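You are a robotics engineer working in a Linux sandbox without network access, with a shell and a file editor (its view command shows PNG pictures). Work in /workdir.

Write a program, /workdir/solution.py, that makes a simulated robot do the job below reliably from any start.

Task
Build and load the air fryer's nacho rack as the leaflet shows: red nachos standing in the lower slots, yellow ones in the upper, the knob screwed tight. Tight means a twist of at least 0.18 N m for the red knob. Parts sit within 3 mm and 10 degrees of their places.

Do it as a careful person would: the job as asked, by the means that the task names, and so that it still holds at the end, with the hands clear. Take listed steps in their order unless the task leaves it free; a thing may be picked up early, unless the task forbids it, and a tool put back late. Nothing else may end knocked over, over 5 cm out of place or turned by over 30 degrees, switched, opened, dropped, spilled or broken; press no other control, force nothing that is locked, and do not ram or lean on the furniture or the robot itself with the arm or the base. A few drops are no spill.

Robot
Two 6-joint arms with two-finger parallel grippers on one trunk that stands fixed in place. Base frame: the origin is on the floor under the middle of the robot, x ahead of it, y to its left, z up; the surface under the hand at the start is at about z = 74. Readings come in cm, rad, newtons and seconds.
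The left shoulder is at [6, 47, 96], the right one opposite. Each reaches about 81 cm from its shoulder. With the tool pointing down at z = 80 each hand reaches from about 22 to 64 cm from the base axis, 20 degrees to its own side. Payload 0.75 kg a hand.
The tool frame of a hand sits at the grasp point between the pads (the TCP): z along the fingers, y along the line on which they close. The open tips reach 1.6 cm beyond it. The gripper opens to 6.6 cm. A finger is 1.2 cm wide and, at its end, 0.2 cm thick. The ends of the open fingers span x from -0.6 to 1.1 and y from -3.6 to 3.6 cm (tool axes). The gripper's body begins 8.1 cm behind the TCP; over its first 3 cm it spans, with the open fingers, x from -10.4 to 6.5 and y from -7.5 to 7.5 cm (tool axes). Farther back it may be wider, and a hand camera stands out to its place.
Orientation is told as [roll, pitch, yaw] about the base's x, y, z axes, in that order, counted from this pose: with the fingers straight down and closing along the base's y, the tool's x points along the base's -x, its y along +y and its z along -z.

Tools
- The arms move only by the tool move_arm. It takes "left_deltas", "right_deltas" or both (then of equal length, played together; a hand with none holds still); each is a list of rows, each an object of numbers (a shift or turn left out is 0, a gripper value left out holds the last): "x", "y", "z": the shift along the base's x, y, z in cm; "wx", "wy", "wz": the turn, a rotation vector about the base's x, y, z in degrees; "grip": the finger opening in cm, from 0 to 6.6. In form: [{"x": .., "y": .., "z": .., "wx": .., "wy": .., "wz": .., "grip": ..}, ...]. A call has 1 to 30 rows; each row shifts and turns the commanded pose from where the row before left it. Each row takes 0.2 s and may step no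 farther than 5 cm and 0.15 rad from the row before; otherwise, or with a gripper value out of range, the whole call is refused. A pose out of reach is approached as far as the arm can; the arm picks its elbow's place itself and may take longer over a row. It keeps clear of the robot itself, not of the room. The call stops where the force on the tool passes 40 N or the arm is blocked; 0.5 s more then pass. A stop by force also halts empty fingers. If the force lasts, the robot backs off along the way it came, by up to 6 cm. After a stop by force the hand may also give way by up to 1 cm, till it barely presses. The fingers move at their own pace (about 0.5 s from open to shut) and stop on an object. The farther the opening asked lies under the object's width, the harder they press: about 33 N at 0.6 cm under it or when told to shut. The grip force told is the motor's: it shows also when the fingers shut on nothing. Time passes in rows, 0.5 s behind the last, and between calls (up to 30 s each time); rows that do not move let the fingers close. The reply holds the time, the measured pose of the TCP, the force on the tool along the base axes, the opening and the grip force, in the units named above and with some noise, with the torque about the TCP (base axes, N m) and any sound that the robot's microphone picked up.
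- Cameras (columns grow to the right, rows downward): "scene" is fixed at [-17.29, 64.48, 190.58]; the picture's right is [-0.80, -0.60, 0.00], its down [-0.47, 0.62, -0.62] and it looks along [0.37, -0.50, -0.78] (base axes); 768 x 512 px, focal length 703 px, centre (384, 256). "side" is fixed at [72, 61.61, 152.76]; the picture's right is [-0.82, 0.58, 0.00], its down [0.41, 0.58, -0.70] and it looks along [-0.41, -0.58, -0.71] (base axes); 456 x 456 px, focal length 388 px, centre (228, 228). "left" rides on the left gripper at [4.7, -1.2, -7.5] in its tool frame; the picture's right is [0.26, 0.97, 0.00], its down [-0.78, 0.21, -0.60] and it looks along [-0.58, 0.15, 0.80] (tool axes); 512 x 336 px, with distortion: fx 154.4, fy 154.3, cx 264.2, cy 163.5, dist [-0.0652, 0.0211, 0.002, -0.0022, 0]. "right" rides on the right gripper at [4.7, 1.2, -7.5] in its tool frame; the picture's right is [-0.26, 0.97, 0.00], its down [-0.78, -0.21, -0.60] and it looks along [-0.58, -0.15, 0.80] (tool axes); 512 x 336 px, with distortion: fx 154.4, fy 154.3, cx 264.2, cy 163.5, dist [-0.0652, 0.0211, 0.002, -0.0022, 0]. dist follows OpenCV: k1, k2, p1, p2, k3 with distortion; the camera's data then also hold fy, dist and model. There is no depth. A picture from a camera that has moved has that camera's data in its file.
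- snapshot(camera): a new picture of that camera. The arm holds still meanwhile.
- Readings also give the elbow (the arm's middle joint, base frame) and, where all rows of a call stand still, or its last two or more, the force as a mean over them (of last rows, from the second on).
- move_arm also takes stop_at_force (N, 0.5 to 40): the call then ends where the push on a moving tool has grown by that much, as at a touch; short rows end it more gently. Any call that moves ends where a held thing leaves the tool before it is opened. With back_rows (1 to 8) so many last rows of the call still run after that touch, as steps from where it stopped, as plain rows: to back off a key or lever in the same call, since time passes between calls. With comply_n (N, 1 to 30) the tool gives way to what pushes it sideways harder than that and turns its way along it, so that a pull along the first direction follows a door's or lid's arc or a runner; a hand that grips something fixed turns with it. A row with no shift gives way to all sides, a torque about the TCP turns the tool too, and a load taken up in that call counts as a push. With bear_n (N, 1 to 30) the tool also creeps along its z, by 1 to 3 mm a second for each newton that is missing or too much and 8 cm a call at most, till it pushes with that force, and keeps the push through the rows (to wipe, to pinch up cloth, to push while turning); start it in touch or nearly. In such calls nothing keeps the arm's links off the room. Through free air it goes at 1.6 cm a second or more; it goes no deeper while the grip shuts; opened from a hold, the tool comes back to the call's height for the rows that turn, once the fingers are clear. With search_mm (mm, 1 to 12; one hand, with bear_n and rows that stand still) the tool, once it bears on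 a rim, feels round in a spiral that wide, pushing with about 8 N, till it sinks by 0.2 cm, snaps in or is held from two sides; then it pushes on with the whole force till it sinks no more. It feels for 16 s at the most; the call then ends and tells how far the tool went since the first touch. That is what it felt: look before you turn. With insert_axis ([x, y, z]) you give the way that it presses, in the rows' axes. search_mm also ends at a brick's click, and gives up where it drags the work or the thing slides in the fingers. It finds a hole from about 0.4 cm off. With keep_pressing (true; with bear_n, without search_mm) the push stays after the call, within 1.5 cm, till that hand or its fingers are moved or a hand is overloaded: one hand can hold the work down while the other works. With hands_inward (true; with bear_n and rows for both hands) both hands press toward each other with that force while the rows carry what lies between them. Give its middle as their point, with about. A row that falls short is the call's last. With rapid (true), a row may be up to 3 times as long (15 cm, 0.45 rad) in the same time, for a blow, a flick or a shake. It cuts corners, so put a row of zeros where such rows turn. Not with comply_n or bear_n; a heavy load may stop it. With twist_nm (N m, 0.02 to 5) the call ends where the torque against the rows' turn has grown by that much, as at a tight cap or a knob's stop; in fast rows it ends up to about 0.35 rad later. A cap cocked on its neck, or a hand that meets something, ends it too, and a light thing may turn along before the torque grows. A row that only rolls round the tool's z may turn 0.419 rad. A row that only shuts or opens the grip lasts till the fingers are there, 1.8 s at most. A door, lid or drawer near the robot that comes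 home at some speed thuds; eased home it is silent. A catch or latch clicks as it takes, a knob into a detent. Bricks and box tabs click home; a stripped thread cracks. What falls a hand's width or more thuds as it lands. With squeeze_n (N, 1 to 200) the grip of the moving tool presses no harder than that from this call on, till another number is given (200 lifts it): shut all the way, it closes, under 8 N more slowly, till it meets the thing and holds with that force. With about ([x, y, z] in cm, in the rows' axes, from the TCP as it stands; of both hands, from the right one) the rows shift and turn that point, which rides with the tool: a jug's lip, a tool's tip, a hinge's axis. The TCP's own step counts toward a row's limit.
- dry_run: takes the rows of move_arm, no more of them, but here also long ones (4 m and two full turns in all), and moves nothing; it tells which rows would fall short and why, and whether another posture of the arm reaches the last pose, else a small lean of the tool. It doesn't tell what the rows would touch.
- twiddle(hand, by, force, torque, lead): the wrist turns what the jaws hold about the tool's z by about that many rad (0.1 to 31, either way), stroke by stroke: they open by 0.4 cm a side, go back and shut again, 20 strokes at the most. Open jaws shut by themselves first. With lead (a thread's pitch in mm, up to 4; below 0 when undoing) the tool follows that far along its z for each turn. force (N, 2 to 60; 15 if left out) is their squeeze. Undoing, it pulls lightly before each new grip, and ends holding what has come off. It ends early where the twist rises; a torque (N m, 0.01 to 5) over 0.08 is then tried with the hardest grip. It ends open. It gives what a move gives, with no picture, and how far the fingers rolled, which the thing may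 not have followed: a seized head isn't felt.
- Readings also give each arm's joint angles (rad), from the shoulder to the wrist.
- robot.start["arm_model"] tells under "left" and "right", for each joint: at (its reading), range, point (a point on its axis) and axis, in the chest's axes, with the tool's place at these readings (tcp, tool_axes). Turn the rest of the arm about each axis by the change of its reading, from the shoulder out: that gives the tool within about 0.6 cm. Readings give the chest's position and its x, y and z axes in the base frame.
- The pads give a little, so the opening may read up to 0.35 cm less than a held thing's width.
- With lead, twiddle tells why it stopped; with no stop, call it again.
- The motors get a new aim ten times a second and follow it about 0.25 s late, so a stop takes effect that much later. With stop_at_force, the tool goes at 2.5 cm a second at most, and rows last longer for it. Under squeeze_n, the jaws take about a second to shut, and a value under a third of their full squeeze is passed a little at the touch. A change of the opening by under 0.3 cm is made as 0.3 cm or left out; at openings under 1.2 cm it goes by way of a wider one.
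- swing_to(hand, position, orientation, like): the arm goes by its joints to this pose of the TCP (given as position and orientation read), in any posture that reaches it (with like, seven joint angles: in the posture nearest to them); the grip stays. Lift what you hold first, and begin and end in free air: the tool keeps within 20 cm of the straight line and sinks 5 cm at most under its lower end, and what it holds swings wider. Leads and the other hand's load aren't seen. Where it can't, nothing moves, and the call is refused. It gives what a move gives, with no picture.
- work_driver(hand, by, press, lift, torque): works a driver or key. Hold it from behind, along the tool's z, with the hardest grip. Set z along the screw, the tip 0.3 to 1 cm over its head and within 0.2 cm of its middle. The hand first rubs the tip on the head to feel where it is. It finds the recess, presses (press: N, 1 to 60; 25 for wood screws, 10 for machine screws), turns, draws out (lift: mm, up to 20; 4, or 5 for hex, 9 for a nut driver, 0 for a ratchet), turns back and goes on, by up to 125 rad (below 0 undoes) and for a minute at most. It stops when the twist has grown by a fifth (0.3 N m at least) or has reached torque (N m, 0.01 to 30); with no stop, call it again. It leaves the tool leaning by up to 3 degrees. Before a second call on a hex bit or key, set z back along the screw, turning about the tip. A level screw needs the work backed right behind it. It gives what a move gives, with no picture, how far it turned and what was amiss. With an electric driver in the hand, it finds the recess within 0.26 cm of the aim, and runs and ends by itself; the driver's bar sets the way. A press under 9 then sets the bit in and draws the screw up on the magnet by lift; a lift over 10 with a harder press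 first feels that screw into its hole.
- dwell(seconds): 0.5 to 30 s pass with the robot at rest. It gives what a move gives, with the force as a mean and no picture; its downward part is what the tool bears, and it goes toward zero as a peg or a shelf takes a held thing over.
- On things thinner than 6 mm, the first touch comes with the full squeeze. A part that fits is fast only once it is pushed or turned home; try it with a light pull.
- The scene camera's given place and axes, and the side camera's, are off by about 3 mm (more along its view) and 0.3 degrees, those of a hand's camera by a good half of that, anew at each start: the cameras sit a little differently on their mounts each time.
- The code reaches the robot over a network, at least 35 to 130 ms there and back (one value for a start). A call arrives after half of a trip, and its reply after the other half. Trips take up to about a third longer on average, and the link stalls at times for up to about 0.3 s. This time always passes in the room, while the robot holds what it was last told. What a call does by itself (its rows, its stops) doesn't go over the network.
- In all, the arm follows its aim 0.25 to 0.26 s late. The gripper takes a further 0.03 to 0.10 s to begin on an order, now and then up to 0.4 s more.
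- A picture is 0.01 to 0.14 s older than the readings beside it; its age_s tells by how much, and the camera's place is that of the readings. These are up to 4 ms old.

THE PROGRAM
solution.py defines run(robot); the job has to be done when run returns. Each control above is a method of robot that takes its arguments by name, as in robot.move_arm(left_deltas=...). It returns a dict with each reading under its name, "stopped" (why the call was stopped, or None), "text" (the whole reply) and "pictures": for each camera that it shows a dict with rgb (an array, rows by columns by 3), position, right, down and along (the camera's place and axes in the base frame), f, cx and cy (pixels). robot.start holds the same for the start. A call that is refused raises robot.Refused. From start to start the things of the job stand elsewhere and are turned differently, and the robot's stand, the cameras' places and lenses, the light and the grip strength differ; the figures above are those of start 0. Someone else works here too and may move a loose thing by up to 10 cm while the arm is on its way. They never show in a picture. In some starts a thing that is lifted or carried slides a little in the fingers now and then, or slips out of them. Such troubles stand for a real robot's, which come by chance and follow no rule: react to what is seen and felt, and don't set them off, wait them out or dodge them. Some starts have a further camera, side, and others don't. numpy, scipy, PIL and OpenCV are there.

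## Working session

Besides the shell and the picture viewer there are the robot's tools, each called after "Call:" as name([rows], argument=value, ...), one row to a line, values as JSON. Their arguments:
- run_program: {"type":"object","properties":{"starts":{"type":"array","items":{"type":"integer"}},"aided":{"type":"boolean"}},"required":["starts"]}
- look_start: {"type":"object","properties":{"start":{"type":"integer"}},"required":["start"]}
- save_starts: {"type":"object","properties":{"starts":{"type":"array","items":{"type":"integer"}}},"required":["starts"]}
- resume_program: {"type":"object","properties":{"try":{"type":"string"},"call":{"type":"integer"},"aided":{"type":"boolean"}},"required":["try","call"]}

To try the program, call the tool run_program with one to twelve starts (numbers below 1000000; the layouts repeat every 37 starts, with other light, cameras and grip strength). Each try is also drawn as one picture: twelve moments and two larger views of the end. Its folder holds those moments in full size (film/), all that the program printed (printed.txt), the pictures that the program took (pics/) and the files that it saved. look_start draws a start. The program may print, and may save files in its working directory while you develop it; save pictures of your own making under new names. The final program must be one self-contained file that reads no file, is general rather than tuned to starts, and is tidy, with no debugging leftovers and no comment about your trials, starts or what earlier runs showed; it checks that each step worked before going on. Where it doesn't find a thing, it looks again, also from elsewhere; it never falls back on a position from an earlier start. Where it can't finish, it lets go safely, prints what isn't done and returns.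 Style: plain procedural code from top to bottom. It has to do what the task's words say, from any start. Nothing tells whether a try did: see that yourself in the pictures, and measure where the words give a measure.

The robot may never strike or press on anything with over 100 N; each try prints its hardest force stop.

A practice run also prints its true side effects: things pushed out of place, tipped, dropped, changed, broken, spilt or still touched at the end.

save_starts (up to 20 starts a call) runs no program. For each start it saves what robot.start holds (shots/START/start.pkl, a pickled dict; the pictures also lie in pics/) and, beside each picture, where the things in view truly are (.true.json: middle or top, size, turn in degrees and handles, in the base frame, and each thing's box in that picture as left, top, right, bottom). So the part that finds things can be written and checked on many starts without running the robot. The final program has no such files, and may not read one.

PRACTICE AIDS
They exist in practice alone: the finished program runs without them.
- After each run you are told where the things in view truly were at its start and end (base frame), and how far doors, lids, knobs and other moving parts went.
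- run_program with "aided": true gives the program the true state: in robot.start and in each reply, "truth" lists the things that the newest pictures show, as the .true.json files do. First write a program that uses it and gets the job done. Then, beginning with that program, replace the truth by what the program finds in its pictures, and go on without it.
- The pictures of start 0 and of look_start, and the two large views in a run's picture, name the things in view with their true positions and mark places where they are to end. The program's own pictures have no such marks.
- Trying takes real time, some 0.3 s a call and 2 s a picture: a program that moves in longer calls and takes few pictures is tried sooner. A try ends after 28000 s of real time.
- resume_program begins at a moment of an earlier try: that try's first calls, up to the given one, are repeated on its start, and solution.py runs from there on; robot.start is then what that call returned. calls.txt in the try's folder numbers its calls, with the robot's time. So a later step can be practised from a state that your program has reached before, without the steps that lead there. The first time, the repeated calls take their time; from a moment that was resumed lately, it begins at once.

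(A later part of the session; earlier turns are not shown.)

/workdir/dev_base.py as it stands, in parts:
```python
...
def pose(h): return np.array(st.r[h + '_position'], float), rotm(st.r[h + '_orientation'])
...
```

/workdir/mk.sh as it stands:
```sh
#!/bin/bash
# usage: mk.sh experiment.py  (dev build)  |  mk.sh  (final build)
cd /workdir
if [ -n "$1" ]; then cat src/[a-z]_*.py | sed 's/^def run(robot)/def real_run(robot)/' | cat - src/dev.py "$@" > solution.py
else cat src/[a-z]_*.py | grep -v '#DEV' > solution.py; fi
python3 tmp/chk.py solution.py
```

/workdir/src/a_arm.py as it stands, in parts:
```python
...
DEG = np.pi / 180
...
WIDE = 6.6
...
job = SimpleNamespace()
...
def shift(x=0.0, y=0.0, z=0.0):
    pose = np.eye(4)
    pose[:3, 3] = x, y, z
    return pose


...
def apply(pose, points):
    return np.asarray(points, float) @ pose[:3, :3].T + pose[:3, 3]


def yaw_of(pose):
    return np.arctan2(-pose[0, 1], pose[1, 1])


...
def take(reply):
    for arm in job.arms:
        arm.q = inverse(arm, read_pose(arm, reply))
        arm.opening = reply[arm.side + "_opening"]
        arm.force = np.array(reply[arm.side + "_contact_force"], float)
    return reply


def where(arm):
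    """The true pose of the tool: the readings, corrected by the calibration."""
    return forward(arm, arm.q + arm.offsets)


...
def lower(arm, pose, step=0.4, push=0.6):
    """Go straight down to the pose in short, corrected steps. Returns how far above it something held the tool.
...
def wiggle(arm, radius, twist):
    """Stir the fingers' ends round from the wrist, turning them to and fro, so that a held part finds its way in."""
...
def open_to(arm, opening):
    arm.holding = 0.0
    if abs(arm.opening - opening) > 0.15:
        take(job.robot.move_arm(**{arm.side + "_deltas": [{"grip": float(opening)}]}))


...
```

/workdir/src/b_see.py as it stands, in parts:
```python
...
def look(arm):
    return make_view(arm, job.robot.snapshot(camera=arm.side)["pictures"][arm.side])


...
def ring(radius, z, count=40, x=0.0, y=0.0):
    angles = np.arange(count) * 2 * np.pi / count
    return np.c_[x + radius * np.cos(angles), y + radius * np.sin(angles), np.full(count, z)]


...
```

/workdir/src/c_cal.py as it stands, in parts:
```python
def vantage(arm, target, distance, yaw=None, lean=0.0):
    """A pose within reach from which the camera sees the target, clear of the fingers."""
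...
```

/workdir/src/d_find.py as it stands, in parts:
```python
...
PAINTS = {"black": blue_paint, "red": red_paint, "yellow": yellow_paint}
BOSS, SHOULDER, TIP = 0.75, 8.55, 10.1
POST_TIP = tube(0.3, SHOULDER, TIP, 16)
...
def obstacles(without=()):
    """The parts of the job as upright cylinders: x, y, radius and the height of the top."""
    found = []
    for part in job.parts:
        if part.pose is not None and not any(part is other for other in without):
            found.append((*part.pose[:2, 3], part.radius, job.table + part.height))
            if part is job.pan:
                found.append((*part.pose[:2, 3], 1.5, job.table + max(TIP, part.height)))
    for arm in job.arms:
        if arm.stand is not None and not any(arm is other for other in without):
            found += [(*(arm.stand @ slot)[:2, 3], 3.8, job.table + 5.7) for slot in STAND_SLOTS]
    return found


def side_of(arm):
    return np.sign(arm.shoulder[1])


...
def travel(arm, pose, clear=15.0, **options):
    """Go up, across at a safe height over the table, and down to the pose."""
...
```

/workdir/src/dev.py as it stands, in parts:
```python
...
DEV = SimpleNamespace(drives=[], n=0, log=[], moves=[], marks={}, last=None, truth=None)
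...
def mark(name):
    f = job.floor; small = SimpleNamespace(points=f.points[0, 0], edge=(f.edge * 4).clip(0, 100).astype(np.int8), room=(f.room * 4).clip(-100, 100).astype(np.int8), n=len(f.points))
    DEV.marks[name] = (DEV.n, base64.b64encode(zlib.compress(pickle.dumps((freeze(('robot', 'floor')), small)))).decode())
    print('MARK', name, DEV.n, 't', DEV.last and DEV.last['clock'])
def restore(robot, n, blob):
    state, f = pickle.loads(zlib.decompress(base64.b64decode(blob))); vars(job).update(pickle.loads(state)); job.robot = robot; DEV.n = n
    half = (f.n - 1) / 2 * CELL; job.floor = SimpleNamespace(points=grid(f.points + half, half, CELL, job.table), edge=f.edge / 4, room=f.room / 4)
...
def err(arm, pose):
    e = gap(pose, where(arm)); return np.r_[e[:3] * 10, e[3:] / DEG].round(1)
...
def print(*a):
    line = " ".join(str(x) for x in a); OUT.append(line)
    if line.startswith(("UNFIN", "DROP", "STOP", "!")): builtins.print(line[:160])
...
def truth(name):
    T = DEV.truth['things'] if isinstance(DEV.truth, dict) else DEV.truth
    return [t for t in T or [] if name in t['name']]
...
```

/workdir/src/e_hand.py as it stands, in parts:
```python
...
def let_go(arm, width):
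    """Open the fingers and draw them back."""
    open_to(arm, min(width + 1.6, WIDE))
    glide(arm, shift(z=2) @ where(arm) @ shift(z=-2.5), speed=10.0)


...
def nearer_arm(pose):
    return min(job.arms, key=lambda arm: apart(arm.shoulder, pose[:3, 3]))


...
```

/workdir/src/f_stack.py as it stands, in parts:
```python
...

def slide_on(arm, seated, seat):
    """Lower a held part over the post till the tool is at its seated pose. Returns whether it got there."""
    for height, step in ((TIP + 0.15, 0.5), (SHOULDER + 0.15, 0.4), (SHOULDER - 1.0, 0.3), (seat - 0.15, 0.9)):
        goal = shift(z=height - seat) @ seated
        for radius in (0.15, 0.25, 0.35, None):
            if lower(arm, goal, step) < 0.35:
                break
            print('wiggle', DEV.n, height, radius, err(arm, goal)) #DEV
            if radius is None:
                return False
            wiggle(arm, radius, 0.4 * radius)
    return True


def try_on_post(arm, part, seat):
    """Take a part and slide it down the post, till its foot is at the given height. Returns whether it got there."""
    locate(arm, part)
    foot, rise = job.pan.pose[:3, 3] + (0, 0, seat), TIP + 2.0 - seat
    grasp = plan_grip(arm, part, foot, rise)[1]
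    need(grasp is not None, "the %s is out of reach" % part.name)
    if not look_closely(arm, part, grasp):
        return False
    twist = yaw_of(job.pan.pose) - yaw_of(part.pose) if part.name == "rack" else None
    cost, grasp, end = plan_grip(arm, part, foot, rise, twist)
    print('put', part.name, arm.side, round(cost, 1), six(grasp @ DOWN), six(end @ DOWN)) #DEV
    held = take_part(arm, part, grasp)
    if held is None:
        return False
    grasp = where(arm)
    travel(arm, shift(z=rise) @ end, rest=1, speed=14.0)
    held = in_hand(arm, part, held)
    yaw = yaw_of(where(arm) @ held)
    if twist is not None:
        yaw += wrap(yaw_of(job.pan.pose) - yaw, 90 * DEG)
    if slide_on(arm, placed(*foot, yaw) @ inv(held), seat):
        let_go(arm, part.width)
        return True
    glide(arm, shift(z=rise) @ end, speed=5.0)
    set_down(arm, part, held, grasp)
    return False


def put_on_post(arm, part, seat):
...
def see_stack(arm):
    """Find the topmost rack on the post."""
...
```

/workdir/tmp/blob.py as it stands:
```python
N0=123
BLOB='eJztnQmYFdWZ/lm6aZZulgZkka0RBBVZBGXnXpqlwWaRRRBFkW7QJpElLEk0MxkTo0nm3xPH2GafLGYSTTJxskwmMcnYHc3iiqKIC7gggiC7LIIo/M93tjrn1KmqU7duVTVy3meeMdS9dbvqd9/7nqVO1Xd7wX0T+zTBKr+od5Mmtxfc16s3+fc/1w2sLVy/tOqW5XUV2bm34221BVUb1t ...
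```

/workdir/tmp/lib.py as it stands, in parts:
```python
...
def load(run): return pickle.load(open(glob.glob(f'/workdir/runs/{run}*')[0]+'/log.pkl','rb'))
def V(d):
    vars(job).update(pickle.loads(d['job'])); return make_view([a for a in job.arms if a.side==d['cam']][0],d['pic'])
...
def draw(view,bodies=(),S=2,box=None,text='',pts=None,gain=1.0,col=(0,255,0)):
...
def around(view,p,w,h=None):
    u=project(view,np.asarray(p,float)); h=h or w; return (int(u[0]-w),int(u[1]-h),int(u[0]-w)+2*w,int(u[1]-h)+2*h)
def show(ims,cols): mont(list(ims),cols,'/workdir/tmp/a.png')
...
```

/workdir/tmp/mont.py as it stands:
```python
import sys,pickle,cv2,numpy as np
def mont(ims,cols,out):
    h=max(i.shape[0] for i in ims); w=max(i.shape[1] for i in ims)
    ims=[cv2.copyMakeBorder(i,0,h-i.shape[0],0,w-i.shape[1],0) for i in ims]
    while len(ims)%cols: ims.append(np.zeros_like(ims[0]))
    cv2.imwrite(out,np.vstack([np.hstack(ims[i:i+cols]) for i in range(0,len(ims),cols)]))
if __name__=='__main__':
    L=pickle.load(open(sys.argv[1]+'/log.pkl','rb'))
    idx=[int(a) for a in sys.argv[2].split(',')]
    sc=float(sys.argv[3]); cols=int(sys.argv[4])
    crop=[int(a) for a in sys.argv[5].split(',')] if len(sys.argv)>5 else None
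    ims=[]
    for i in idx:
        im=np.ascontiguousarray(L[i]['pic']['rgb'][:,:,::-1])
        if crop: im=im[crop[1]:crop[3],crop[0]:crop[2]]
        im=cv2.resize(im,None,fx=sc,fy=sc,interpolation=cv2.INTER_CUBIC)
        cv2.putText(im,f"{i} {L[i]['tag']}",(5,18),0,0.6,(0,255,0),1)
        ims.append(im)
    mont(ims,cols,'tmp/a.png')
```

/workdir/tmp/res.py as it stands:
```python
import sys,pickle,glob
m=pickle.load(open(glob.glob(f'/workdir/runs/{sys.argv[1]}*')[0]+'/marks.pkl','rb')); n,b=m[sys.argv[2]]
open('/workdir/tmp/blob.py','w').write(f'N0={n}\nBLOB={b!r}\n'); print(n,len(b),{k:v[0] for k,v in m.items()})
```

View /workdir/start0/pics/000_side.png

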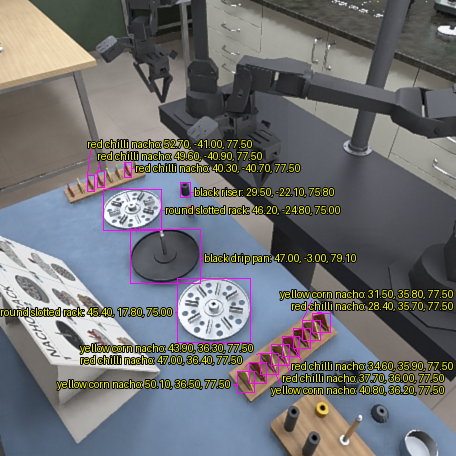

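```bash
cd /workdir && cat > tmp/q1.py <<'E'
exec(open('/workdir/tmp/lib.py').read())
L=load('022')
for i,d in enumerate(L): print(i,d['n'],d['cam'],d['tag'])
ims=[]
for d in L:
    if d['n'] in range(50,84):
        v=V(d); p=job.pan.pose
        pts=np.r_[apply(p,ring(2.7,.75)),apply(p,ring(8.9,1.53,80))]
        ims.append(draw(v,[],S=4,box=around(v,p[:3,3]+(0,0,3),75),text=str(d['n']),pts=pts,gain=2.5))
show(ims[:6],3)
E
python3 tmp/q1.py
```

```text
0 2 left calibrate<survey<experiment
1 4 left calibrate<survey<experiment
2 6 left calibrate<survey<experiment
3 8 left calibrate<survey<experiment
4 10 left calibrate<survey<experiment
5 12 left calibrate<survey<experiment
6 14 left calibrate<survey<experiment
7 16 left calibrate<survey<experiment
8 18 left calibrate<survey<experiment
9 20 left look_over<survey<experiment
10 22 left look_over<survey<experiment
11 24 left look_over<survey<experiment
12 27 right calibrate<survey<experiment
13 29 right calibrate<survey<experiment
14 31 right calibrate<survey<experiment
15 33 right calibrate<survey<experiment
16 35 right calibrate<survey<experiment
17 37 right calibrate<survey<experiment
18 39 right calibrate<survey<experiment
19 41 right calibrate<survey<experiment
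20 43 right calibrate<survey<experiment
21 45 right look_over<survey<experiment
22 47 right look_over<survey<experiment
23 49 right look_over<survey<experiment
24 51 right locate<slide_pan<bring_pan
25 54 right look_closely<slide_pan<bring_pan
26 64 right locate<feel_post<put_on_post
27 67 right look_closely<feel_post<put_on_post
28 81 right look_closely<feel_post<put_on_post
29 83 right locate<try_on_post<put_on_post
30 86 right look_closely<try_on_post<put_on_post
31 93 right in_hand<try_on_post<put_on_post
32 132 right see_stack<put_on_post<experiment
33 134 right locate<try_on_post<put_on_post
34 136 right locate<try_on_post<put_on_post
35 138 right look_over<locate<try_on_post
36 140 right look_over<locate<try_on_post
37 142 right look_over<locate<try_on_post
```

View /workdir/tmp/a.png

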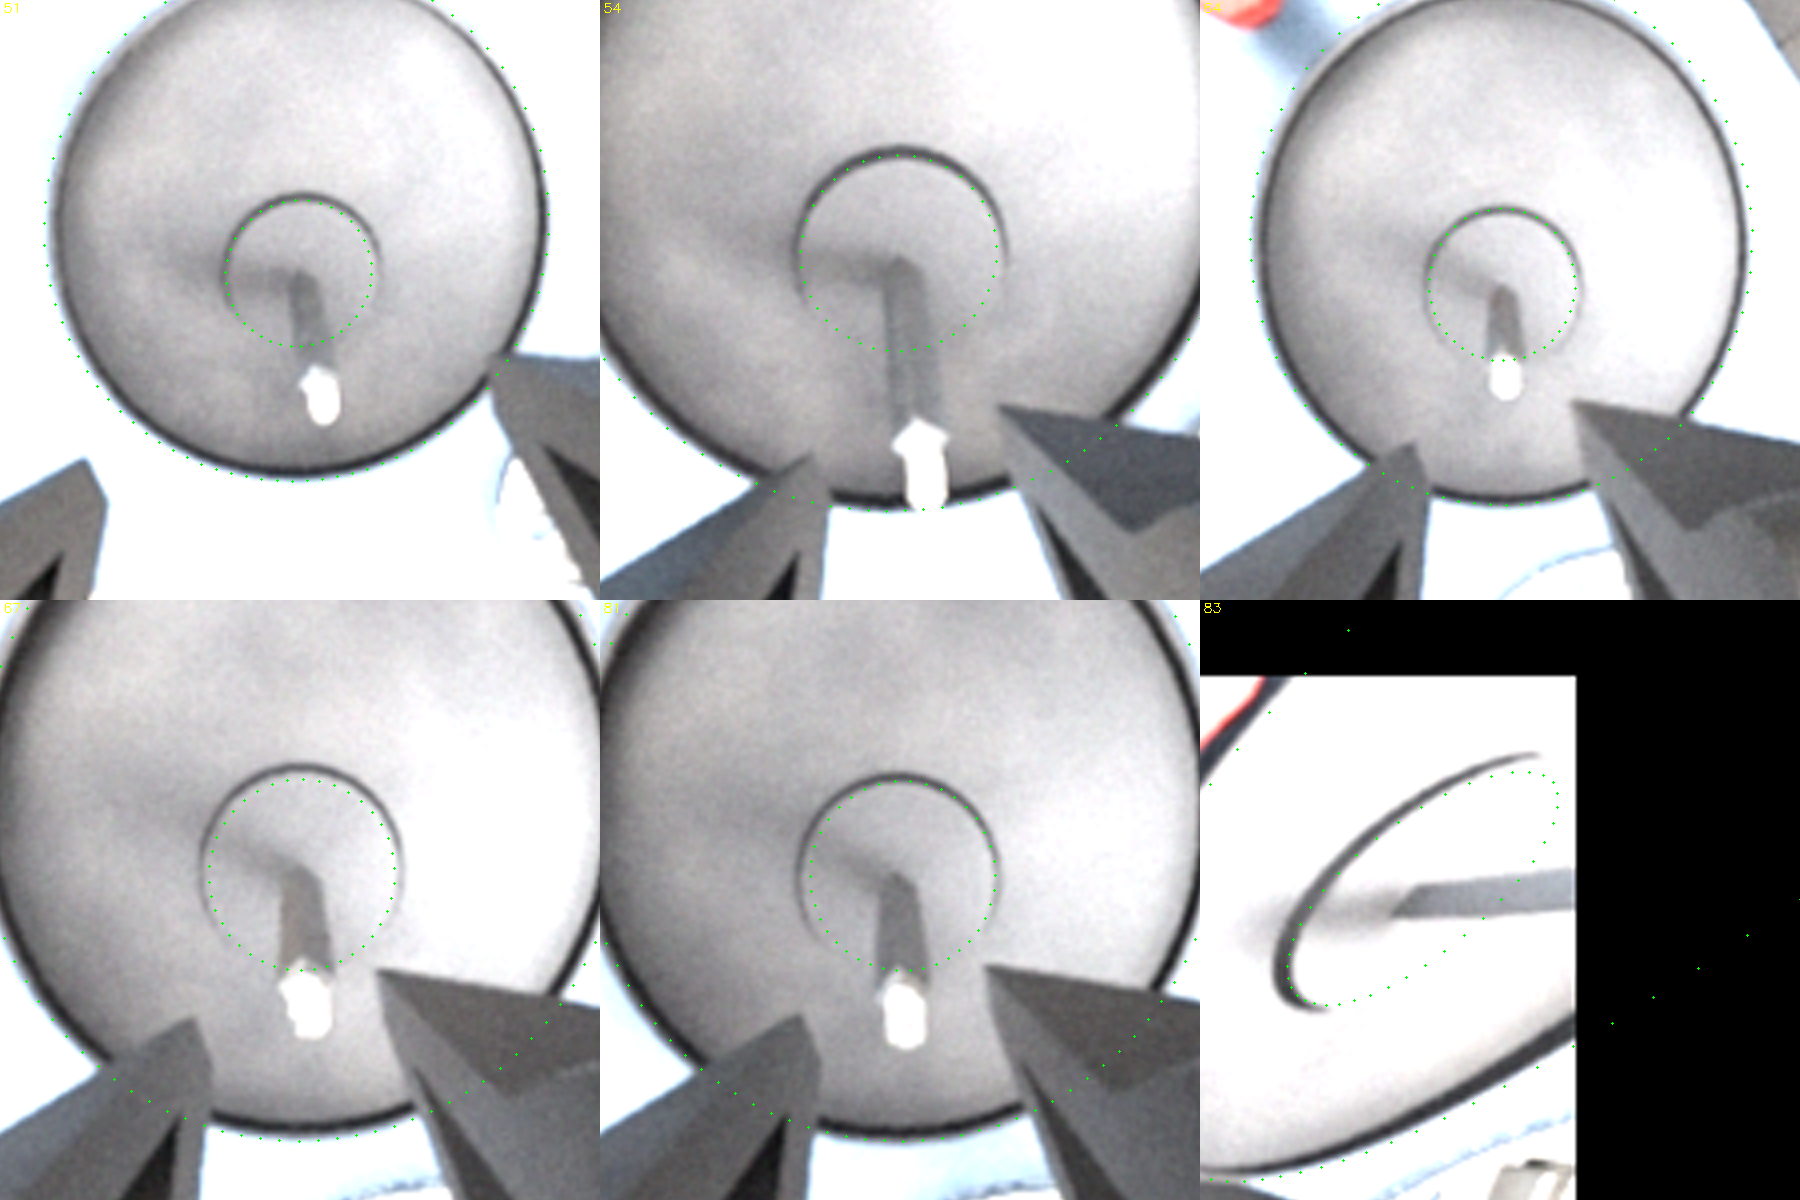

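```bash
cd /workdir && sed -n 110,118p runs/022_start0/calls.txt | cut -c1-150; cat > solution.py <<'E'
def run(robot):
    robot.move_arm(right_deltas=[{'grip':3.4}])
    robot.move_arm(right_deltas=[{'z':1.0}]*14)
    r=robot.snapshot(camera='right')
    T=r['truth']; T=T['things'] if isinstance(T,dict) else T
    for t in T:
        if 'nacho' not in t['name']: print(t)
E
```

```text
110 158.5 s move_arm
111 159.3 s move_arm
112 160.2 s move_arm
113 161.0 s move_arm
114 161.8 s move_arm
115 167.2 s move_arm
116 168.0 s move_arm
117 168.9 s move_arm
118 169.7 s move_arm
```

Call:
resume_program(try="022_start0", call=114, aided=true)

```text
start 0: the program ran to its end; ended at 166 s after 3 calls; force stops 0; side effects: none; picture: runs/023_start0/film.png
truly, at the start (base frame, cm): black drip pan middle [47.0, -3.0, 79.1], turned -90.0 degrees; round slotted rack middle [45.4, 17.8, 75.0], turned -90.0 degrees; round slotted rack middle [46.2, -24.8, 75.0], turned 82.0 degrees; black riser middle [29.5, -22.1, 75.8], turned -97.0 degrees; red chilli nacho middle [28.4, 35.7, 77.5], turned -88.0 degrees; red chilli nacho middle [34.6, 35.9, 77.5], turned -88.0 degrees; red chilli nacho middle [37.7, 36.0, 77.5], turned -88.0 degrees; red chilli nacho middle [47.0, 36.4, 77.5], turned -88.0 degrees; red chilli nacho middle [40.3, -40.7, 77.5], turned -92.0 degrees; red chilli nacho middle [49.6, -40.9, 77.5], turned -92.0 degrees; red chilli nacho middle [52.7, -41.0, 77.5], turned -92.0 degrees; red chilli nacho middle [58.9, -41.2, 77.5], turned -92.0 degrees; yellow corn nacho middle [31.5, 35.8, 77.5], turned -88.0 degrees; yellow corn nacho middle [40.8, 36.2, 77.5], turned -88.0 degrees; yellow corn nacho middle [43.9, 36.3, 77.5],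 turned -88.0 degrees; yellow corn nacho middle [50.1, 36.5, 77.5], turned -88.0 degrees
truly, at the end (base frame, cm): black drip pan middle [35.0, -1.3, 79.1], turned -83.0 degrees; round slotted rack middle [45.4, 17.8, 75.0], turned -90.0 degrees; round slotted rack middle [35.0, -1.3, 76.1], turned 91.0 degrees; black riser middle [29.5, -22.1, 75.8], turned -97.0 degrees; red chilli nacho middle [28.4, 35.7, 77.5], turned -88.0 degrees; red chilli nacho middle [34.6, 35.9, 77.5], turned -88.0 degrees; red chilli nacho middle [37.7, 36.0, 77.5], turned -88.0 degrees; red chilli nacho middle [47.0, 36.4, 77.5], turned -88.0 degrees; red chilli nacho middle [40.3, -40.7, 77.5], turned -92.0 degrees; red chilli nacho middle [49.6, -40.9, 77.5], turned -92.0 degrees; red chilli nacho middle [52.7, -41.0, 77.5], turned -92.0 degrees; red chilli nacho middle [58.9, -41.2, 77.5], turned -92.0 degrees; yellow corn nacho middle [31.5, 35.8, 77.5], turned -88.0 degrees; yellow corn nacho middle [40.8, 36.2, 77.5], turned -88.0 degrees; yellow corn nacho middle [43.9, 36.3, 77.5], turned -88.0 degrees; yellow corn nacho middle [50.1, 36.5, 77.5], turned -88.0 degrees
{'name': 'black drip pan', 'centre': [35.0, -1.3, 79.1], 'size': [18.0, 18.0, 10.1], 'yaw': -83.0, 'tilt': 0, 'foot_top_z': [74.0, 84.1]}
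{'name': 'round slotted rack', 'centre': [45.4, 17.8, 75.0], 'size': [17.0, 16.9, 2.1], 'yaw': -90.0, 'tilt': 0, 'foot_top_z': [74.0, 76.1]}
{'name': 'round slotted rack', 'centre': [35.0, -1.3, 76.1], 'size': [17.0, 16.9, 2.1], 'yaw': 91.0, 'tilt': 0, 'foot_top_z': [75.1, 77.2]}
{'name': 'black riser', 'centre': [29.5, -22.1, 75.8], 'size': [2.7, 2.7, 3.6], 'yaw': -97.0, 'tilt': 0, 'foot_top_z': [74.0, 77.6]}
```

```bash
cd /workdir
cat tmp/lay.py | head -40; python3 tmp/lay.py
```

```text
import json,glob,pickle,numpy as np
def things(s):
    T=[]
    for f in glob.glob(f'shots/{s}/pics/*.true.json'):
        for t in json.load(open(f))['things']:
            if not any(u['name']==t['name'] and np.allclose(u['centre'],t['centre'],atol=.3) for u in T): T.append(t)
    return T
SH={'L':np.array([6,47]),'R':np.array([6,-47])}
if __name__=='__main__':
  for s in range(37):
    T=things(s); st=pickle.load(open(f'shots/{s}/start.pkl','rb'))
    g=lambda n:[t for t in T if n in t['name']]
    d=lambda t,h:np.linalg.norm(np.array(t['centre'][:2])-SH[h])
    pan=g('pan')[0]; R=sorted(g('rack'),key=lambda t:-t['centre'][1]); ri=g('riser')
    N=g('nacho'); NL=[t for t in N if t['centre'][1]>pan['centre'][1]]; NR=[t for t in N if t['centre'][1]<pan['centre'][1]]
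    f=lambda t:'(%3.0f,%3.0f)'%tuple(t['centre'][:2])
    rng=lambda N:'x%2.0f-%2.0f y%3.0f'%(min(t['centre'][0] for t in N),max(t['centre'][0] for t in N),np.mean([t['centre'][1] for t in N])) if N else '-'
    print('%2d'%s,'z',pan['foot_top_z'][0],'pan',f(pan),'%2.0f %2.0f'%(d(pan,'L'),d(pan,'R')),'rk',*[f(t)+'%2.0f'%d(t,'L' if t['centre'][1]>pan['centre'][1] else 'R') for t in R],'ris',*[f(t)+'%2.0f %2.0f'%(d(t,'L'),d(t,'R')) for t in ri],'|',rng(NL),'|',rng(NR),np.round(st['chest position'],1),'side' in st['pictures'])
 0 z 74.0 pan ( 47, -3) 65 60 rk ( 45, 18)49 ( 46,-25)46 ris ( 30,-22)73 34 | x28-50 y 36 | x40-59 y-41 [-0. -0. 96.] True
 1 z 74.0 pan ( 47, -3) 65 60 rk ( 38, 16)44 ( 38,-23)40 ris ( 57, 20)58 84 | x39-60 y 35 | x36-55 y-39 [ 0.  0. 96.] True
 2 z 74.0 pan ( 47, -8) 69 57 rk ( 41, 16)46 ( 40,-28)39 ris ( 32,-10)63 45 | x41-63 y 32 | x34-52 y-46 [-0. -0. 96.] True
 3 z 74.0 pan ( 44,  1) 60 61 rk ( 59, 21)59 ( 51,-19)53 ris ( 31, -4)57 49 | x44-66 y 36 | x43-61 y-34 [-0.  0. 96.] True
 4 z 74.0 pan ( 42, 12) 50 69 rk ( 36, 32)33 ( 33, -8)47 ris ( 56,  3)66 71 | x30-51 y 49 | x41-59 y-24 [ 0. -0. 96.] True
 5 z 74.0 pan ( 47,  2) 61 64 rk ( 38, 24)39 ( 36,-17)42 ris ( 56, 18)58 82 | x35-56 y 42 | x38-57 y-34 [-0.  0. 96.] True
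 6 z 74.0 pan ( 57,  2) 68 71 rk ( 50, 23)50 ( 48,-18)51 ris ( 66, 15)68 86 | x52-73 y 39 | x40-59 y-35 [-0. -0. 96.] True
 7 z 74.0 pan ( 52,  2) 64 67 rk ( 42, 22)44 ( 44,-17)49 ris ( 67,-13)86 70 | x35-56 y 39 | x35-54 y-34 [ 0.  0. 96.] True
 8 z 74.0 pan ( 47, -3) 65 60 rk ( 37, 18)42 ( 45,-23)46 ris ( 59, 18)61 84 | x33-55 y 35 | x41-59 y-41 [-0. -0. 96.] True
 9 z 74.0 pan ( 52,  2) 64 67 rk ( 42, 23)43 ( 46,-19)48 ris ( 60, 17)62 84 | x43-64 y 41 | x38-57 y-37 [-0.  0. 96.] True
10 z 74.0 pan ( 52,  2) 64 67 rk ( 42, 23)43 ( 42,-18)46 ris ( 33,  6)49 59 | x44-65 y 41 | x39-57 y-34 [-0. -0. 96.] True
11 z 74.0 pan ( 47, -3) 65 60 rk ( 38, 16)44 ( 40,-23)42 ris ( 54, 12)60 76 | x35-56 y 34 | x36-54 y-41 [ 0.  0. 96.] True
12 z 74.0 pan ( 52, -8) 72 60 rk ( 44, 12)52 ( 42,-28)41 ris ( 35, -9)63 48 | x34-55 y 30 | x42-61 y-45 [-0.  0. 96.] True
13 z 74.0 pan ( 57,  7) 65 74 rk ( 48, 27)46 ( 55,-15)59 ris ( 64, 21)63 89 | x41-63 y 47 | x45-64 y-31 [-0. -0. 96.] True
14 z 74.0 pan ( 57, -3) 71 67 rk ( 48, 18)51 ( 48,-23)48 ris ( 40, -6)63 53 | x44-65 y 37 | x48-66 y-41 [ 0. -0. 96.] True
15 z 74.0 pan ( 49, -8) 70 59 rk ( 51, 13)57 ( 46,-28)45 ris ( 30, 10)44 62 | x31-52 y 30 | x38-57 y-46 [-0. -0. 96.] True
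16 z 74.0 pan ( 62,  7) 69 78 rk ( 53, 28)51 ( 53,-13)58 ris ( 50,  2)62 66 | x54-75 y 45 | x50-68 y-30 [-0.  0. 96.] True
17 z 74.0 pan ( 52, -8) 72 60 rk ( 43, 11)51 ( 44,-27)43 ris ( 32, 25)34 77 | x38-59 y 30 | x38-57 y-45 [-0.  0. 96.] True
18 z 74.0 pan ( 47, -3) 65 60 rk ( 35, 17)42 ( 38,-23)40 ris ( 30, -9)61 45 | x41-62 y 36 | x38-57 y-40 [ 0. -0. 96.] True
19 z 74.0 pan ( 52,  7) 61 71 rk ( 45, 27)44 ( 43,-13)51 ris ( 40, 10)50 66 | x33-55 y 45 | x45-64 y-31 [ 0. -0. 96.] True
20 z 74.0 pan ( 57, -4) 72 67 rk ( 45, 19)48 ( 47,-23)47 ris ( 64, 21)63 89 | x47-69 y 37 | x49-68 y-41 [-0. -0. 96.] True
21 z 74.0 pan ( 52, -3) 68 64 rk ( 57, 18)58 ( 50,-26)49 ris ( 34,-18)71 40 | x38-59 y 35 | x42-60 y-41 [-0. -0. 96.] True
22 z 74.0 pan ( 47,  7) 57 68 rk ( 36, 27)36 ( 38,-12)47 ris ( 34,  4)51 58 | x28-49 y 45 | x38-57 y-31 [ 0.  0. 96.] True
23 z 74.0 pan ( 47,  7) 57 68 rk ( 42, 29)40 ( 47,-14)53 ris ( 33,  4)50 58 | x36-58 y 46 | x35-54 y-29 [-0.  0. 96.] True
24 z 74.0 pan ( 57, -3) 71 67 rk ( 49, 18)52 ( 45,-23)46 ris ( 44, -4)64 57 | x43-64 y 36 | x48-67 y-40 [-0.  0. 96.] True
25 z 74.0 pan ( 47,  7) 57 68 rk ( 37, 30)36 ( 38,-12)47 ris ( 63,  3)72 76 | x33-55 y 47 | x41-60 y-28 [ 0.  0. 96.] True
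26 z 74.0 pan ( 57,  2) 68 71 rk ( 46, 22)47 ( 46,-18)49 ris ( 41,  3)56 61 | x40-61 y 41 | x47-66 y-34 [-0. -0. 96.] True
27 z 74.0 pan ( 52, -8) 72 60 rk ( 49, 15)53 ( 49,-30)47 ris ( 64, -7)80 71 | x44-66 y 32 | x51-70 y-47 [ 0. -0. 96.] True
28 z 74.0 pan ( 47,  7) 57 68 rk ( 39, 28)38 ( 38,-13)46 ris ( 61,  3)71 74 | x42-63 y 46 | x35-54 y-30 [-0.  0. 96.] True
29 z 74.0 pan ( 47, -3) 65 60 rk ( 37, 17)43 ( 38,-22)41 ris ( 62,  1)72 74 | x36-58 y 36 | x37-56 y-38 [-0. -0. 96.] True
30 z 74.0 pan ( 47,  7) 57 68 rk ( 38, 27)38 ( 37,-12)47 ris ( 32,  6)49 59 | x37-59 y 47 | x32-51 y-30 [ 0. -0. 96.] True
31 z 74.0 pan ( 56, -8) 74 64 rk ( 44, 12)51 ( 48,-28)46 ris ( 42,-11)68 51 | x48-69 y 28 | x48-67 y-43 [ 0. -0. 96.] True
32 z 74.0 pan ( 48, -8) 69 58 rk ( 45, 13)52 ( 40,-27)39 ris ( 31, 14)42 66 | x34-55 y 32 | x34-53 y-44 [-0.  0. 96.] True
33 z 74.0 pan ( 47, -3) 65 60 rk ( 39, 19)43 ( 38,-23)40 ris ( 35, -3)58 52 | x33-55 y 36 | x37-56 y-39 [ 0. -0. 96.] True
34 z 74.0 pan ( 52,  7) 61 71 rk ( 42, 28)41 ( 45,-13)52 ris ( 60, 27)58 92 | x42-63 y 46 | x37-55 y-30 [-0. -0. 96.] True
35 z 74.0 pan ( 47, -8) 69 57 rk ( 38, 12)47 ( 38,-29)36 ris ( 35, -7)61 49 | x32-53 y 29 | x37-55 y-47 [ 0.  0. 96.] True
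36 z 74.0 pan ( 57, -3) 71 67 rk ( 46, 17)50 ( 50,-23)50 ris ( 59, 11)64 79 | x42-64 y 34 | x43-61 y-40 [-0. -0. 96.] True
```

```bash
cd /workdir
python3 - <<'E'
import re
p='src/d_find.py'; s=open(p).read()
s=s.replace("BOSS, SHOULDER, TIP = 0.75,","BOSS, SHOULDER, TIP = 1.1,")
s=s.replace("found.append((*part.pose[:2, 3], 1.5, job.table + max(TIP, part.height)))","found.append((*part.pose[:2, 3], 0.6, job.table + TIP))")
open(p,'w').write(s)
p='src/f_stack.py'; s=open(p).read()
old=s[s.index("def slide_on"):s.index("def try_on_post")]
new='''def sink(arm, goal, step):
    """Lower the tool to the goal; where the held part rests on an edge, stir it till it goes on."""
    left = lower(arm, goal, step)
    for radius in (0.12, 0.2, 0.3, 0.4):
        if left < 0.35:
            break
        print('wiggle', DEV.n, radius, err(arm, goal), arm.force) #DEV
        wiggle(arm, radius, 0.4 * radius)
        if where(arm)[2, 3] - goal[2, 3] < left - 0.15:
            left = lower(arm, goal, step)
    return left < 0.35


def slide_on(arm, seated, seat):
    """Lower a held part over the post till the tool is at its seated pose. Returns whether it got there."""
    stages = (TIP + 0.15, 0.5), (SHOULDER + 0.15, 0.4), (SHOULDER - 1.0, 0.3), (seat, 0.9)
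    return all(sink(arm, shift(z=height - seat) @ seated, step) for height, step in stages)


'''
s=s.replace(old,new)
open(p,'w').write(s)
p='src/e_hand.py'; s=open(p).read()
s=s.replace("open_to(arm, min(width + 1.6, WIDE))","open_to(arm, width + 1.2)")
open(p,'w').write(s)
E
python3 tmp/res.py 022 pan; cat > tmp/e4.py <<'E'
def experiment(robot):
    global VERBOSE
    restore(robot, N0, BLOB); take(robot.start)
    main = job.main
    VERBOSE = True
    put_on_post(main, main.rack, BOSS); mark('rack')
    put_on_post(nearer_arm(job.riser.pose), job.riser, BOSS + 2.1); mark('riser')
    see_stack(main)
    print(truth('r'))
    for arm in job.arms:
        for along, d, yaw in ((0, 24, 0), (-6, 14, 0), (-6, 14, 90), (0, 18, 50)):
            t = apply(arm.stand, (along, 0, 2))
            travel(arm, vantage(arm, t, d, yaw_of(arm.stand) - side_of(arm) * yaw * DEG), rest=1); look(arm)
E
./mk.sh tmp/blob.py tmp/e4.py; head -c 100 tmp/blob.py
```

```text
62 23488 {'survey': 49, 'pan': 62, 'rack': 130}
N0=62
BLOB='eJztnQmcFsWZuBmYYTiGG+Q+FUFFEA9u+T5mgAGHQ25QEIcBHBIF5TCru8maeCTusnFdR7ObNZeuutlodo3ZjTn+
```

Call:
resume_program(try="022_start0", call=62, aided=true)

```text
start 0: the program ran to its end; ended at 238 s after 106 calls; force stops 0; side effects: none; picture: runs/024_start0/film.png
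truly, at the start (base frame, cm): black drip pan middle [47.0, -3.0, 79.1], turned -90.0 degrees; round slotted rack middle [45.4, 17.8, 75.0], turned -90.0 degrees; round slotted rack middle [46.2, -24.8, 75.0], turned 82.0 degrees; black riser middle [29.5, -22.1, 75.8], turned -97.0 degrees; red chilli nacho middle [28.4, 35.7, 77.5], turned -88.0 degrees; red chilli nacho middle [34.6, 35.9, 77.5], turned -88.0 degrees; red chilli nacho middle [37.7, 36.0, 77.5], turned -88.0 degrees; red chilli nacho middle [47.0, 36.4, 77.5], turned -88.0 degrees; red chilli nacho middle [40.3, -40.7, 77.5], turned -92.0 degrees; red chilli nacho middle [49.6, -40.9, 77.5], turned -92.0 degrees; red chilli nacho middle [52.7, -41.0, 77.5], turned -92.0 degrees; red chilli nacho middle [58.9, -41.2, 77.5], turned -92.0 degrees; yellow corn nacho middle [31.5, 35.8, 77.5], turned -88.0 degrees; yellow corn nacho middle [40.8, 36.2, 77.5], turned -88.0 degrees; yellow corn nacho middle [43.9, 36.3, 77.5], turned -88.0 degrees; yellow corn nacho middle [50.1, 36.5, 77.5], turned -88.0 degrees
truly, at the end (base frame, cm): black drip pan middle [34.9, -1.0, 79.1], turned -99.0 degrees; round slotted rack middle [45.4, 17.8, 75.0], turned -90.0 degrees; round slotted rack middle [34.9, -1.0, 76.1], turned 84.0 degrees; black riser middle [34.9, -1.0, 79.0], turned -87.0 degrees; red chilli nacho middle [28.4, 35.7, 77.5], turned -88.0 degrees; red chilli nacho middle [34.6, 35.9, 77.5], turned -88.0 degrees; red chilli nacho middle [37.7, 36.0, 77.5], turned -88.0 degrees; red chilli nacho middle [47.0, 36.4, 77.5], turned -88.0 degrees; red chilli nacho middle [40.3, -40.7, 77.5], turned -92.0 degrees; red chilli nacho middle [49.6, -40.9, 77.5], turned -92.0 degrees; red chilli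 nacho middle [52.7, -41.0, 77.5], turned -92.0 degrees; red chilli nacho middle [58.9, -41.2, 77.5], turned -92.0 degrees; yellow corn nacho middle [31.5, 35.8, 77.5], turned -88.0 degrees; yellow corn nacho middle [40.8, 36.2, 77.5], turned -88.0 degrees; yellow corn nacho middle [43.9, 36.3, 77.5], turned -88.0 degrees; yellow corn nacho middle [50.1, 36.5, 77.5], turned -88.0 degrees
```

```bash
cd /workdir && cat runs/024_start0/out.txt | cut -c1-170 | grep -v "  see "; cat > tmp/q1.py <<'E'
exec(open('/workdir/tmp/lib.py').read())
L=load('024')
ims=[]
for d in L[-8:]:
    v=V(d); ims.append(draw(v,[],S=1.8,text=str(d['n'])))
show(ims[:4],2)
E
python3 tmp/q1.py
```

```text
  refit pan [34.76  0.05 73.9  -0.01 -0.    8.84] 0.69 91
  post [34.61 -0.04 73.9  -0.01 -0.    8.84] 0.55 11
  lower 69 0.6 [-0.6 -0.7  2.4 -0.2  0.2 -0. ] [3.1 3.1 3.3] 2.96
  lower 70 0.24 [-0.5 -0.4  0.6 -0.1  0.1  0.2] [-3.5 -4.1  2.9] 2.96
  took pan 1.07 [-0.9  0.3  0.6  0.1  0.   0.2]
feel [60.2  82.06 38.41] [1.07 0.78 1.09] 86 0.057295459210476164
  refit pan [34.66  0.01 73.87 -0.    0.01 86.  ] 0.73 100
  post [34.51 -0.08 73.87 -0.    0.01 86.  ] 0.65 13
  refit rack [ 46.41 -23.82  74.03  -0.01   0.    -6.85] 0.89 221
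  square [np.float64(0.7), np.float64(0.3)]
put rack right 23.7 [ 46.41 -23.82  76.65   0.     0.    30.  ] [34.51 -0.08 77.59  0.    0.   32.85]
  lower 88 0.6 [-0.4  1.3  3.9  0.   0.   0.2] [1.6 0.  4. ] 4.37
  lower 89 0.15 [-0.2 -0.2  1.9  0.1  0.1 -0.1] [2.5 1.1 4.3] 4.37
  lower 90 0.19 [-0.2 -0.7 -0.  -0.2 -0.1 -0.2] [-9.1 -5.4  3.2] 4.37
  took rack 2.34 [-0.  -0.3 -0.2 -0.2 -0.2 -0.2]
  refit rack [34.57 -0.35 85.2  -0.64  0.48 -3.65] 0.71 186
  in hand [ 0.03 -0.02  0.04  0.18  0.01  0.16]
  lower 94 0.96 [ 1.6  0.1  3.5 -0.  -0.3  0.5] [3.3 4.6 2.6] 2.34
  lower 95 0.24 [-1.2 -0.3 -2.  -0.   0.  -0.1] [4.2 6.3 2.4] 2.34
  lower 96 0.4 [ 0.6 -0.2 12.8  0.4 -0.1 -0.2] [2.  4.2 2. ] 2.34
  lower 97 0.4 [ 0.7  0.1  9.3 -0.1 -0.1  0.1] [-10.2 -18.6  -1.4] 2.34
  lower 98 0.4 [-1.1  0.4  5.4 -0.3  0.2  0.1] [-1.6 -4.3  2. ] 2.34
  lower 99 0.4 [ 0.9 -0.5  1.5  0.1  0.1 -0.1] [1.4 3.7 2.6] 2.34
  lower 100 0.15 [ 0.4 -0.1  0.7  0.1 -0.2 -0.1] [0.5 0.9 1.6] 2.34
  lower 101 0.3 [-0.2  0.3 10.1  0.  -0.   0.1] [-0.1 -0.8  3. ] 2.34
  lower 102 0.3 [-0.2  0.1  6.1  0.3 -0.2  0.1] [4.4 6.1 1.8] 2.34
  lower 103 0.3 [ 0.1  0.4  4.   0.   0.1 -0.1] [-10.4 -16.4  -1.4] 2.34
  lower 104 0.3 [ 0.2  0.3  1.2  0.  -0.1 -0.1] [-3.9 -4.3  1.2] 2.34
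  lower 105 0.12 [-0.2 -0.   0.1 -0.1 -0.1 -0. ] [-1.8 -2.6  2.3] 2.34
  lower 106 0.9 [-0.1  0.1 55.9  0.   0.1 -0.1] [1.7 4.5 2.8] 2.34
  lower 107 0.9 [-0.  -0.  48.1  0.   0.1  0.1] [1.6 3.7 3.4] 2.34
  lower 108 0.9 [ 0.1  0.1 38.3 -0.1  0.  -0. ] [2.5 4.2 2.4] 2.34
  lower 109 0.9 [ 0.2  0.1 29.4  0.1 -0.2  0.1] [1.3 4.4 2.9] 2.34
  lower 110 0.9 [-0.3 -0.3 20.2  0.  -0.3 -0.1] [-4.1 -7.3  1.9] 2.34
  lower 111 0.9 [-0.  -0.2 11.5 -0.2  0.1 -0.1] [-2.6 -0.9  4. ] 2.34
  lower 112 0.9 [-0.5 -0.7  2.  -0.   0.1 -0.2] [-2.8 -4.8  3.8] 2.34
  lower 113 0.2 [-0.1 -0.2  2.  -0.  -0.1  0.3] [-10.8 -16.    6.4] 2.34
  lower 114 0.2 [ 0.  -0.2  2.2 -0.  -0.1  0.3] [-13.8 -21.5   8.4] 2.34
  lower 115 0.22 [ 0.2 -0.1  2.   0.   0.4 -0.2] [-13.9 -22.2  12.2] 2.34
MARK rack 117 t 165.1
stack [34.48 -0.23 75.09  0.34 -0.13 85.38] 0.951048951048951 272 [34.51 -0.08 73.87 -0.    0.01 86.  ]
  refit riser [ 29.63 -21.55  74.     0.01  -0.     0.  ] 0.94 49
put riser right 0.1 [ 29.63 -21.55  77.5    0.     0.    50.  ] [34.48 -0.23 80.7   0.    0.   60.  ]
  lower 126 0.6 [ 0.   0.1  5.  -0.2  0.3 -0.2] [-7.2 -5.6  4.2] 4.65
  lower 127 0.5 [ 1.   0.2 -0.   0.4 -0.1  0.1] [2.1 1.5 4.6] 4.65
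  took riser 2.6 [ 0.8 -0.4 -0.4  0.4 -0.1  0.1]
  refit riser [34.55 -0.22 85.49 -0.83 -0.04  9.98] 0.89 31
  in hand [ 0.17  0.12  0.    0.27 -0.35  0.  ]
  lower 131 1.01 [ 0.5  1.9  2.7  0.2  0.1 -0.1] [12.9 21.2 -0.5] 2.6
  lower 132 0.78 [ 0.1 -0.9 -4.9  0.2  0.1 -0.2] [12.9 19.8 -1.6] 2.6
  lower 133 0.4 [-0.2  0.1  8.2 -0.  -0.3  0.3] [-10.1 -17.3  -1. ] 2.6
  lower 134 0.4 [-0.7  0.8  4.6 -0.  -0.  -0.1] [-1.  -0.5  3.1] 2.6
  lower 135 0.4 [-1.1 -0.5 -0.1 -0.1  0.3 -0.1] [1.3 2.3 3.6] 2.6
  lower 136 0.0 [ 1.3 -0.5 -0.7 -0.1 -0.1 -0.1] [-10.7 -17.1  -1.7] 2.6
  lower 137 0.06 [ 0.3 -0.7 -2.6 -0.  -0.   0. ] [6.6 8.6 4.6] 2.6
  lower 138 0.3 [-0.  -0.   8.4  0.1 -0.1 -0.1] [-2.2 -6.2  4.1] 2.6
  lower 139 0.3 [-0.3  0.4  5.2  0.1  0.   0.2] [-1.7 -3.1  4. ] 2.6
  lower 140 0.3 [-0.3  0.3  1.7 -0.  -0.  -0.3] [3.1 3.  4.3] 2.6
  lower 141 0.17 [ 0.1 -0.  -1.6  0.1 -0.   0.3] [ -7.1 -10.3  -0.9] 2.6
  lower 142 0.9 [ 0.1 -0.2 35.1  0.1  0.  -0.1] [2.2 4.3 4.3] 2.6
  lower 143 0.9 [ 0.  -0.1 25.4 -0.1  0.1  0.1] [-1.4 -1.7  3.2] 2.6
  lower 144 0.9 [-0.1  0.1 16.8 -0.2  0.   0.1] [3.1 1.9 3.5] 2.6
  lower 145 0.9 [-0.3  0.2  9.   0.2 -0.1 -0.2] [2.4 3.6 4.2] 2.6
  lower 146 0.9 [-0.2 -0.   0.8  0.4 -0.2 -0.2] [2.4 4.5 3.9] 2.6
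MARK riser 148 t 199.6
stack [34.44 -0.27 75.11  0.34 -0.18 85.36] 0.9690721649484536 282 [34.48 -0.23 74.    0.    0.   86.  ]
[{'name': 'black drip pan', 'centre': [34.9, -1.0, 79.1], 'size': [18.0, 18.0, 10.1], 'yaw': -99.0, 'tilt': 0, 'foot_top_z': [74.0, 84.1]}, {'name': 'round slotted rack',
```

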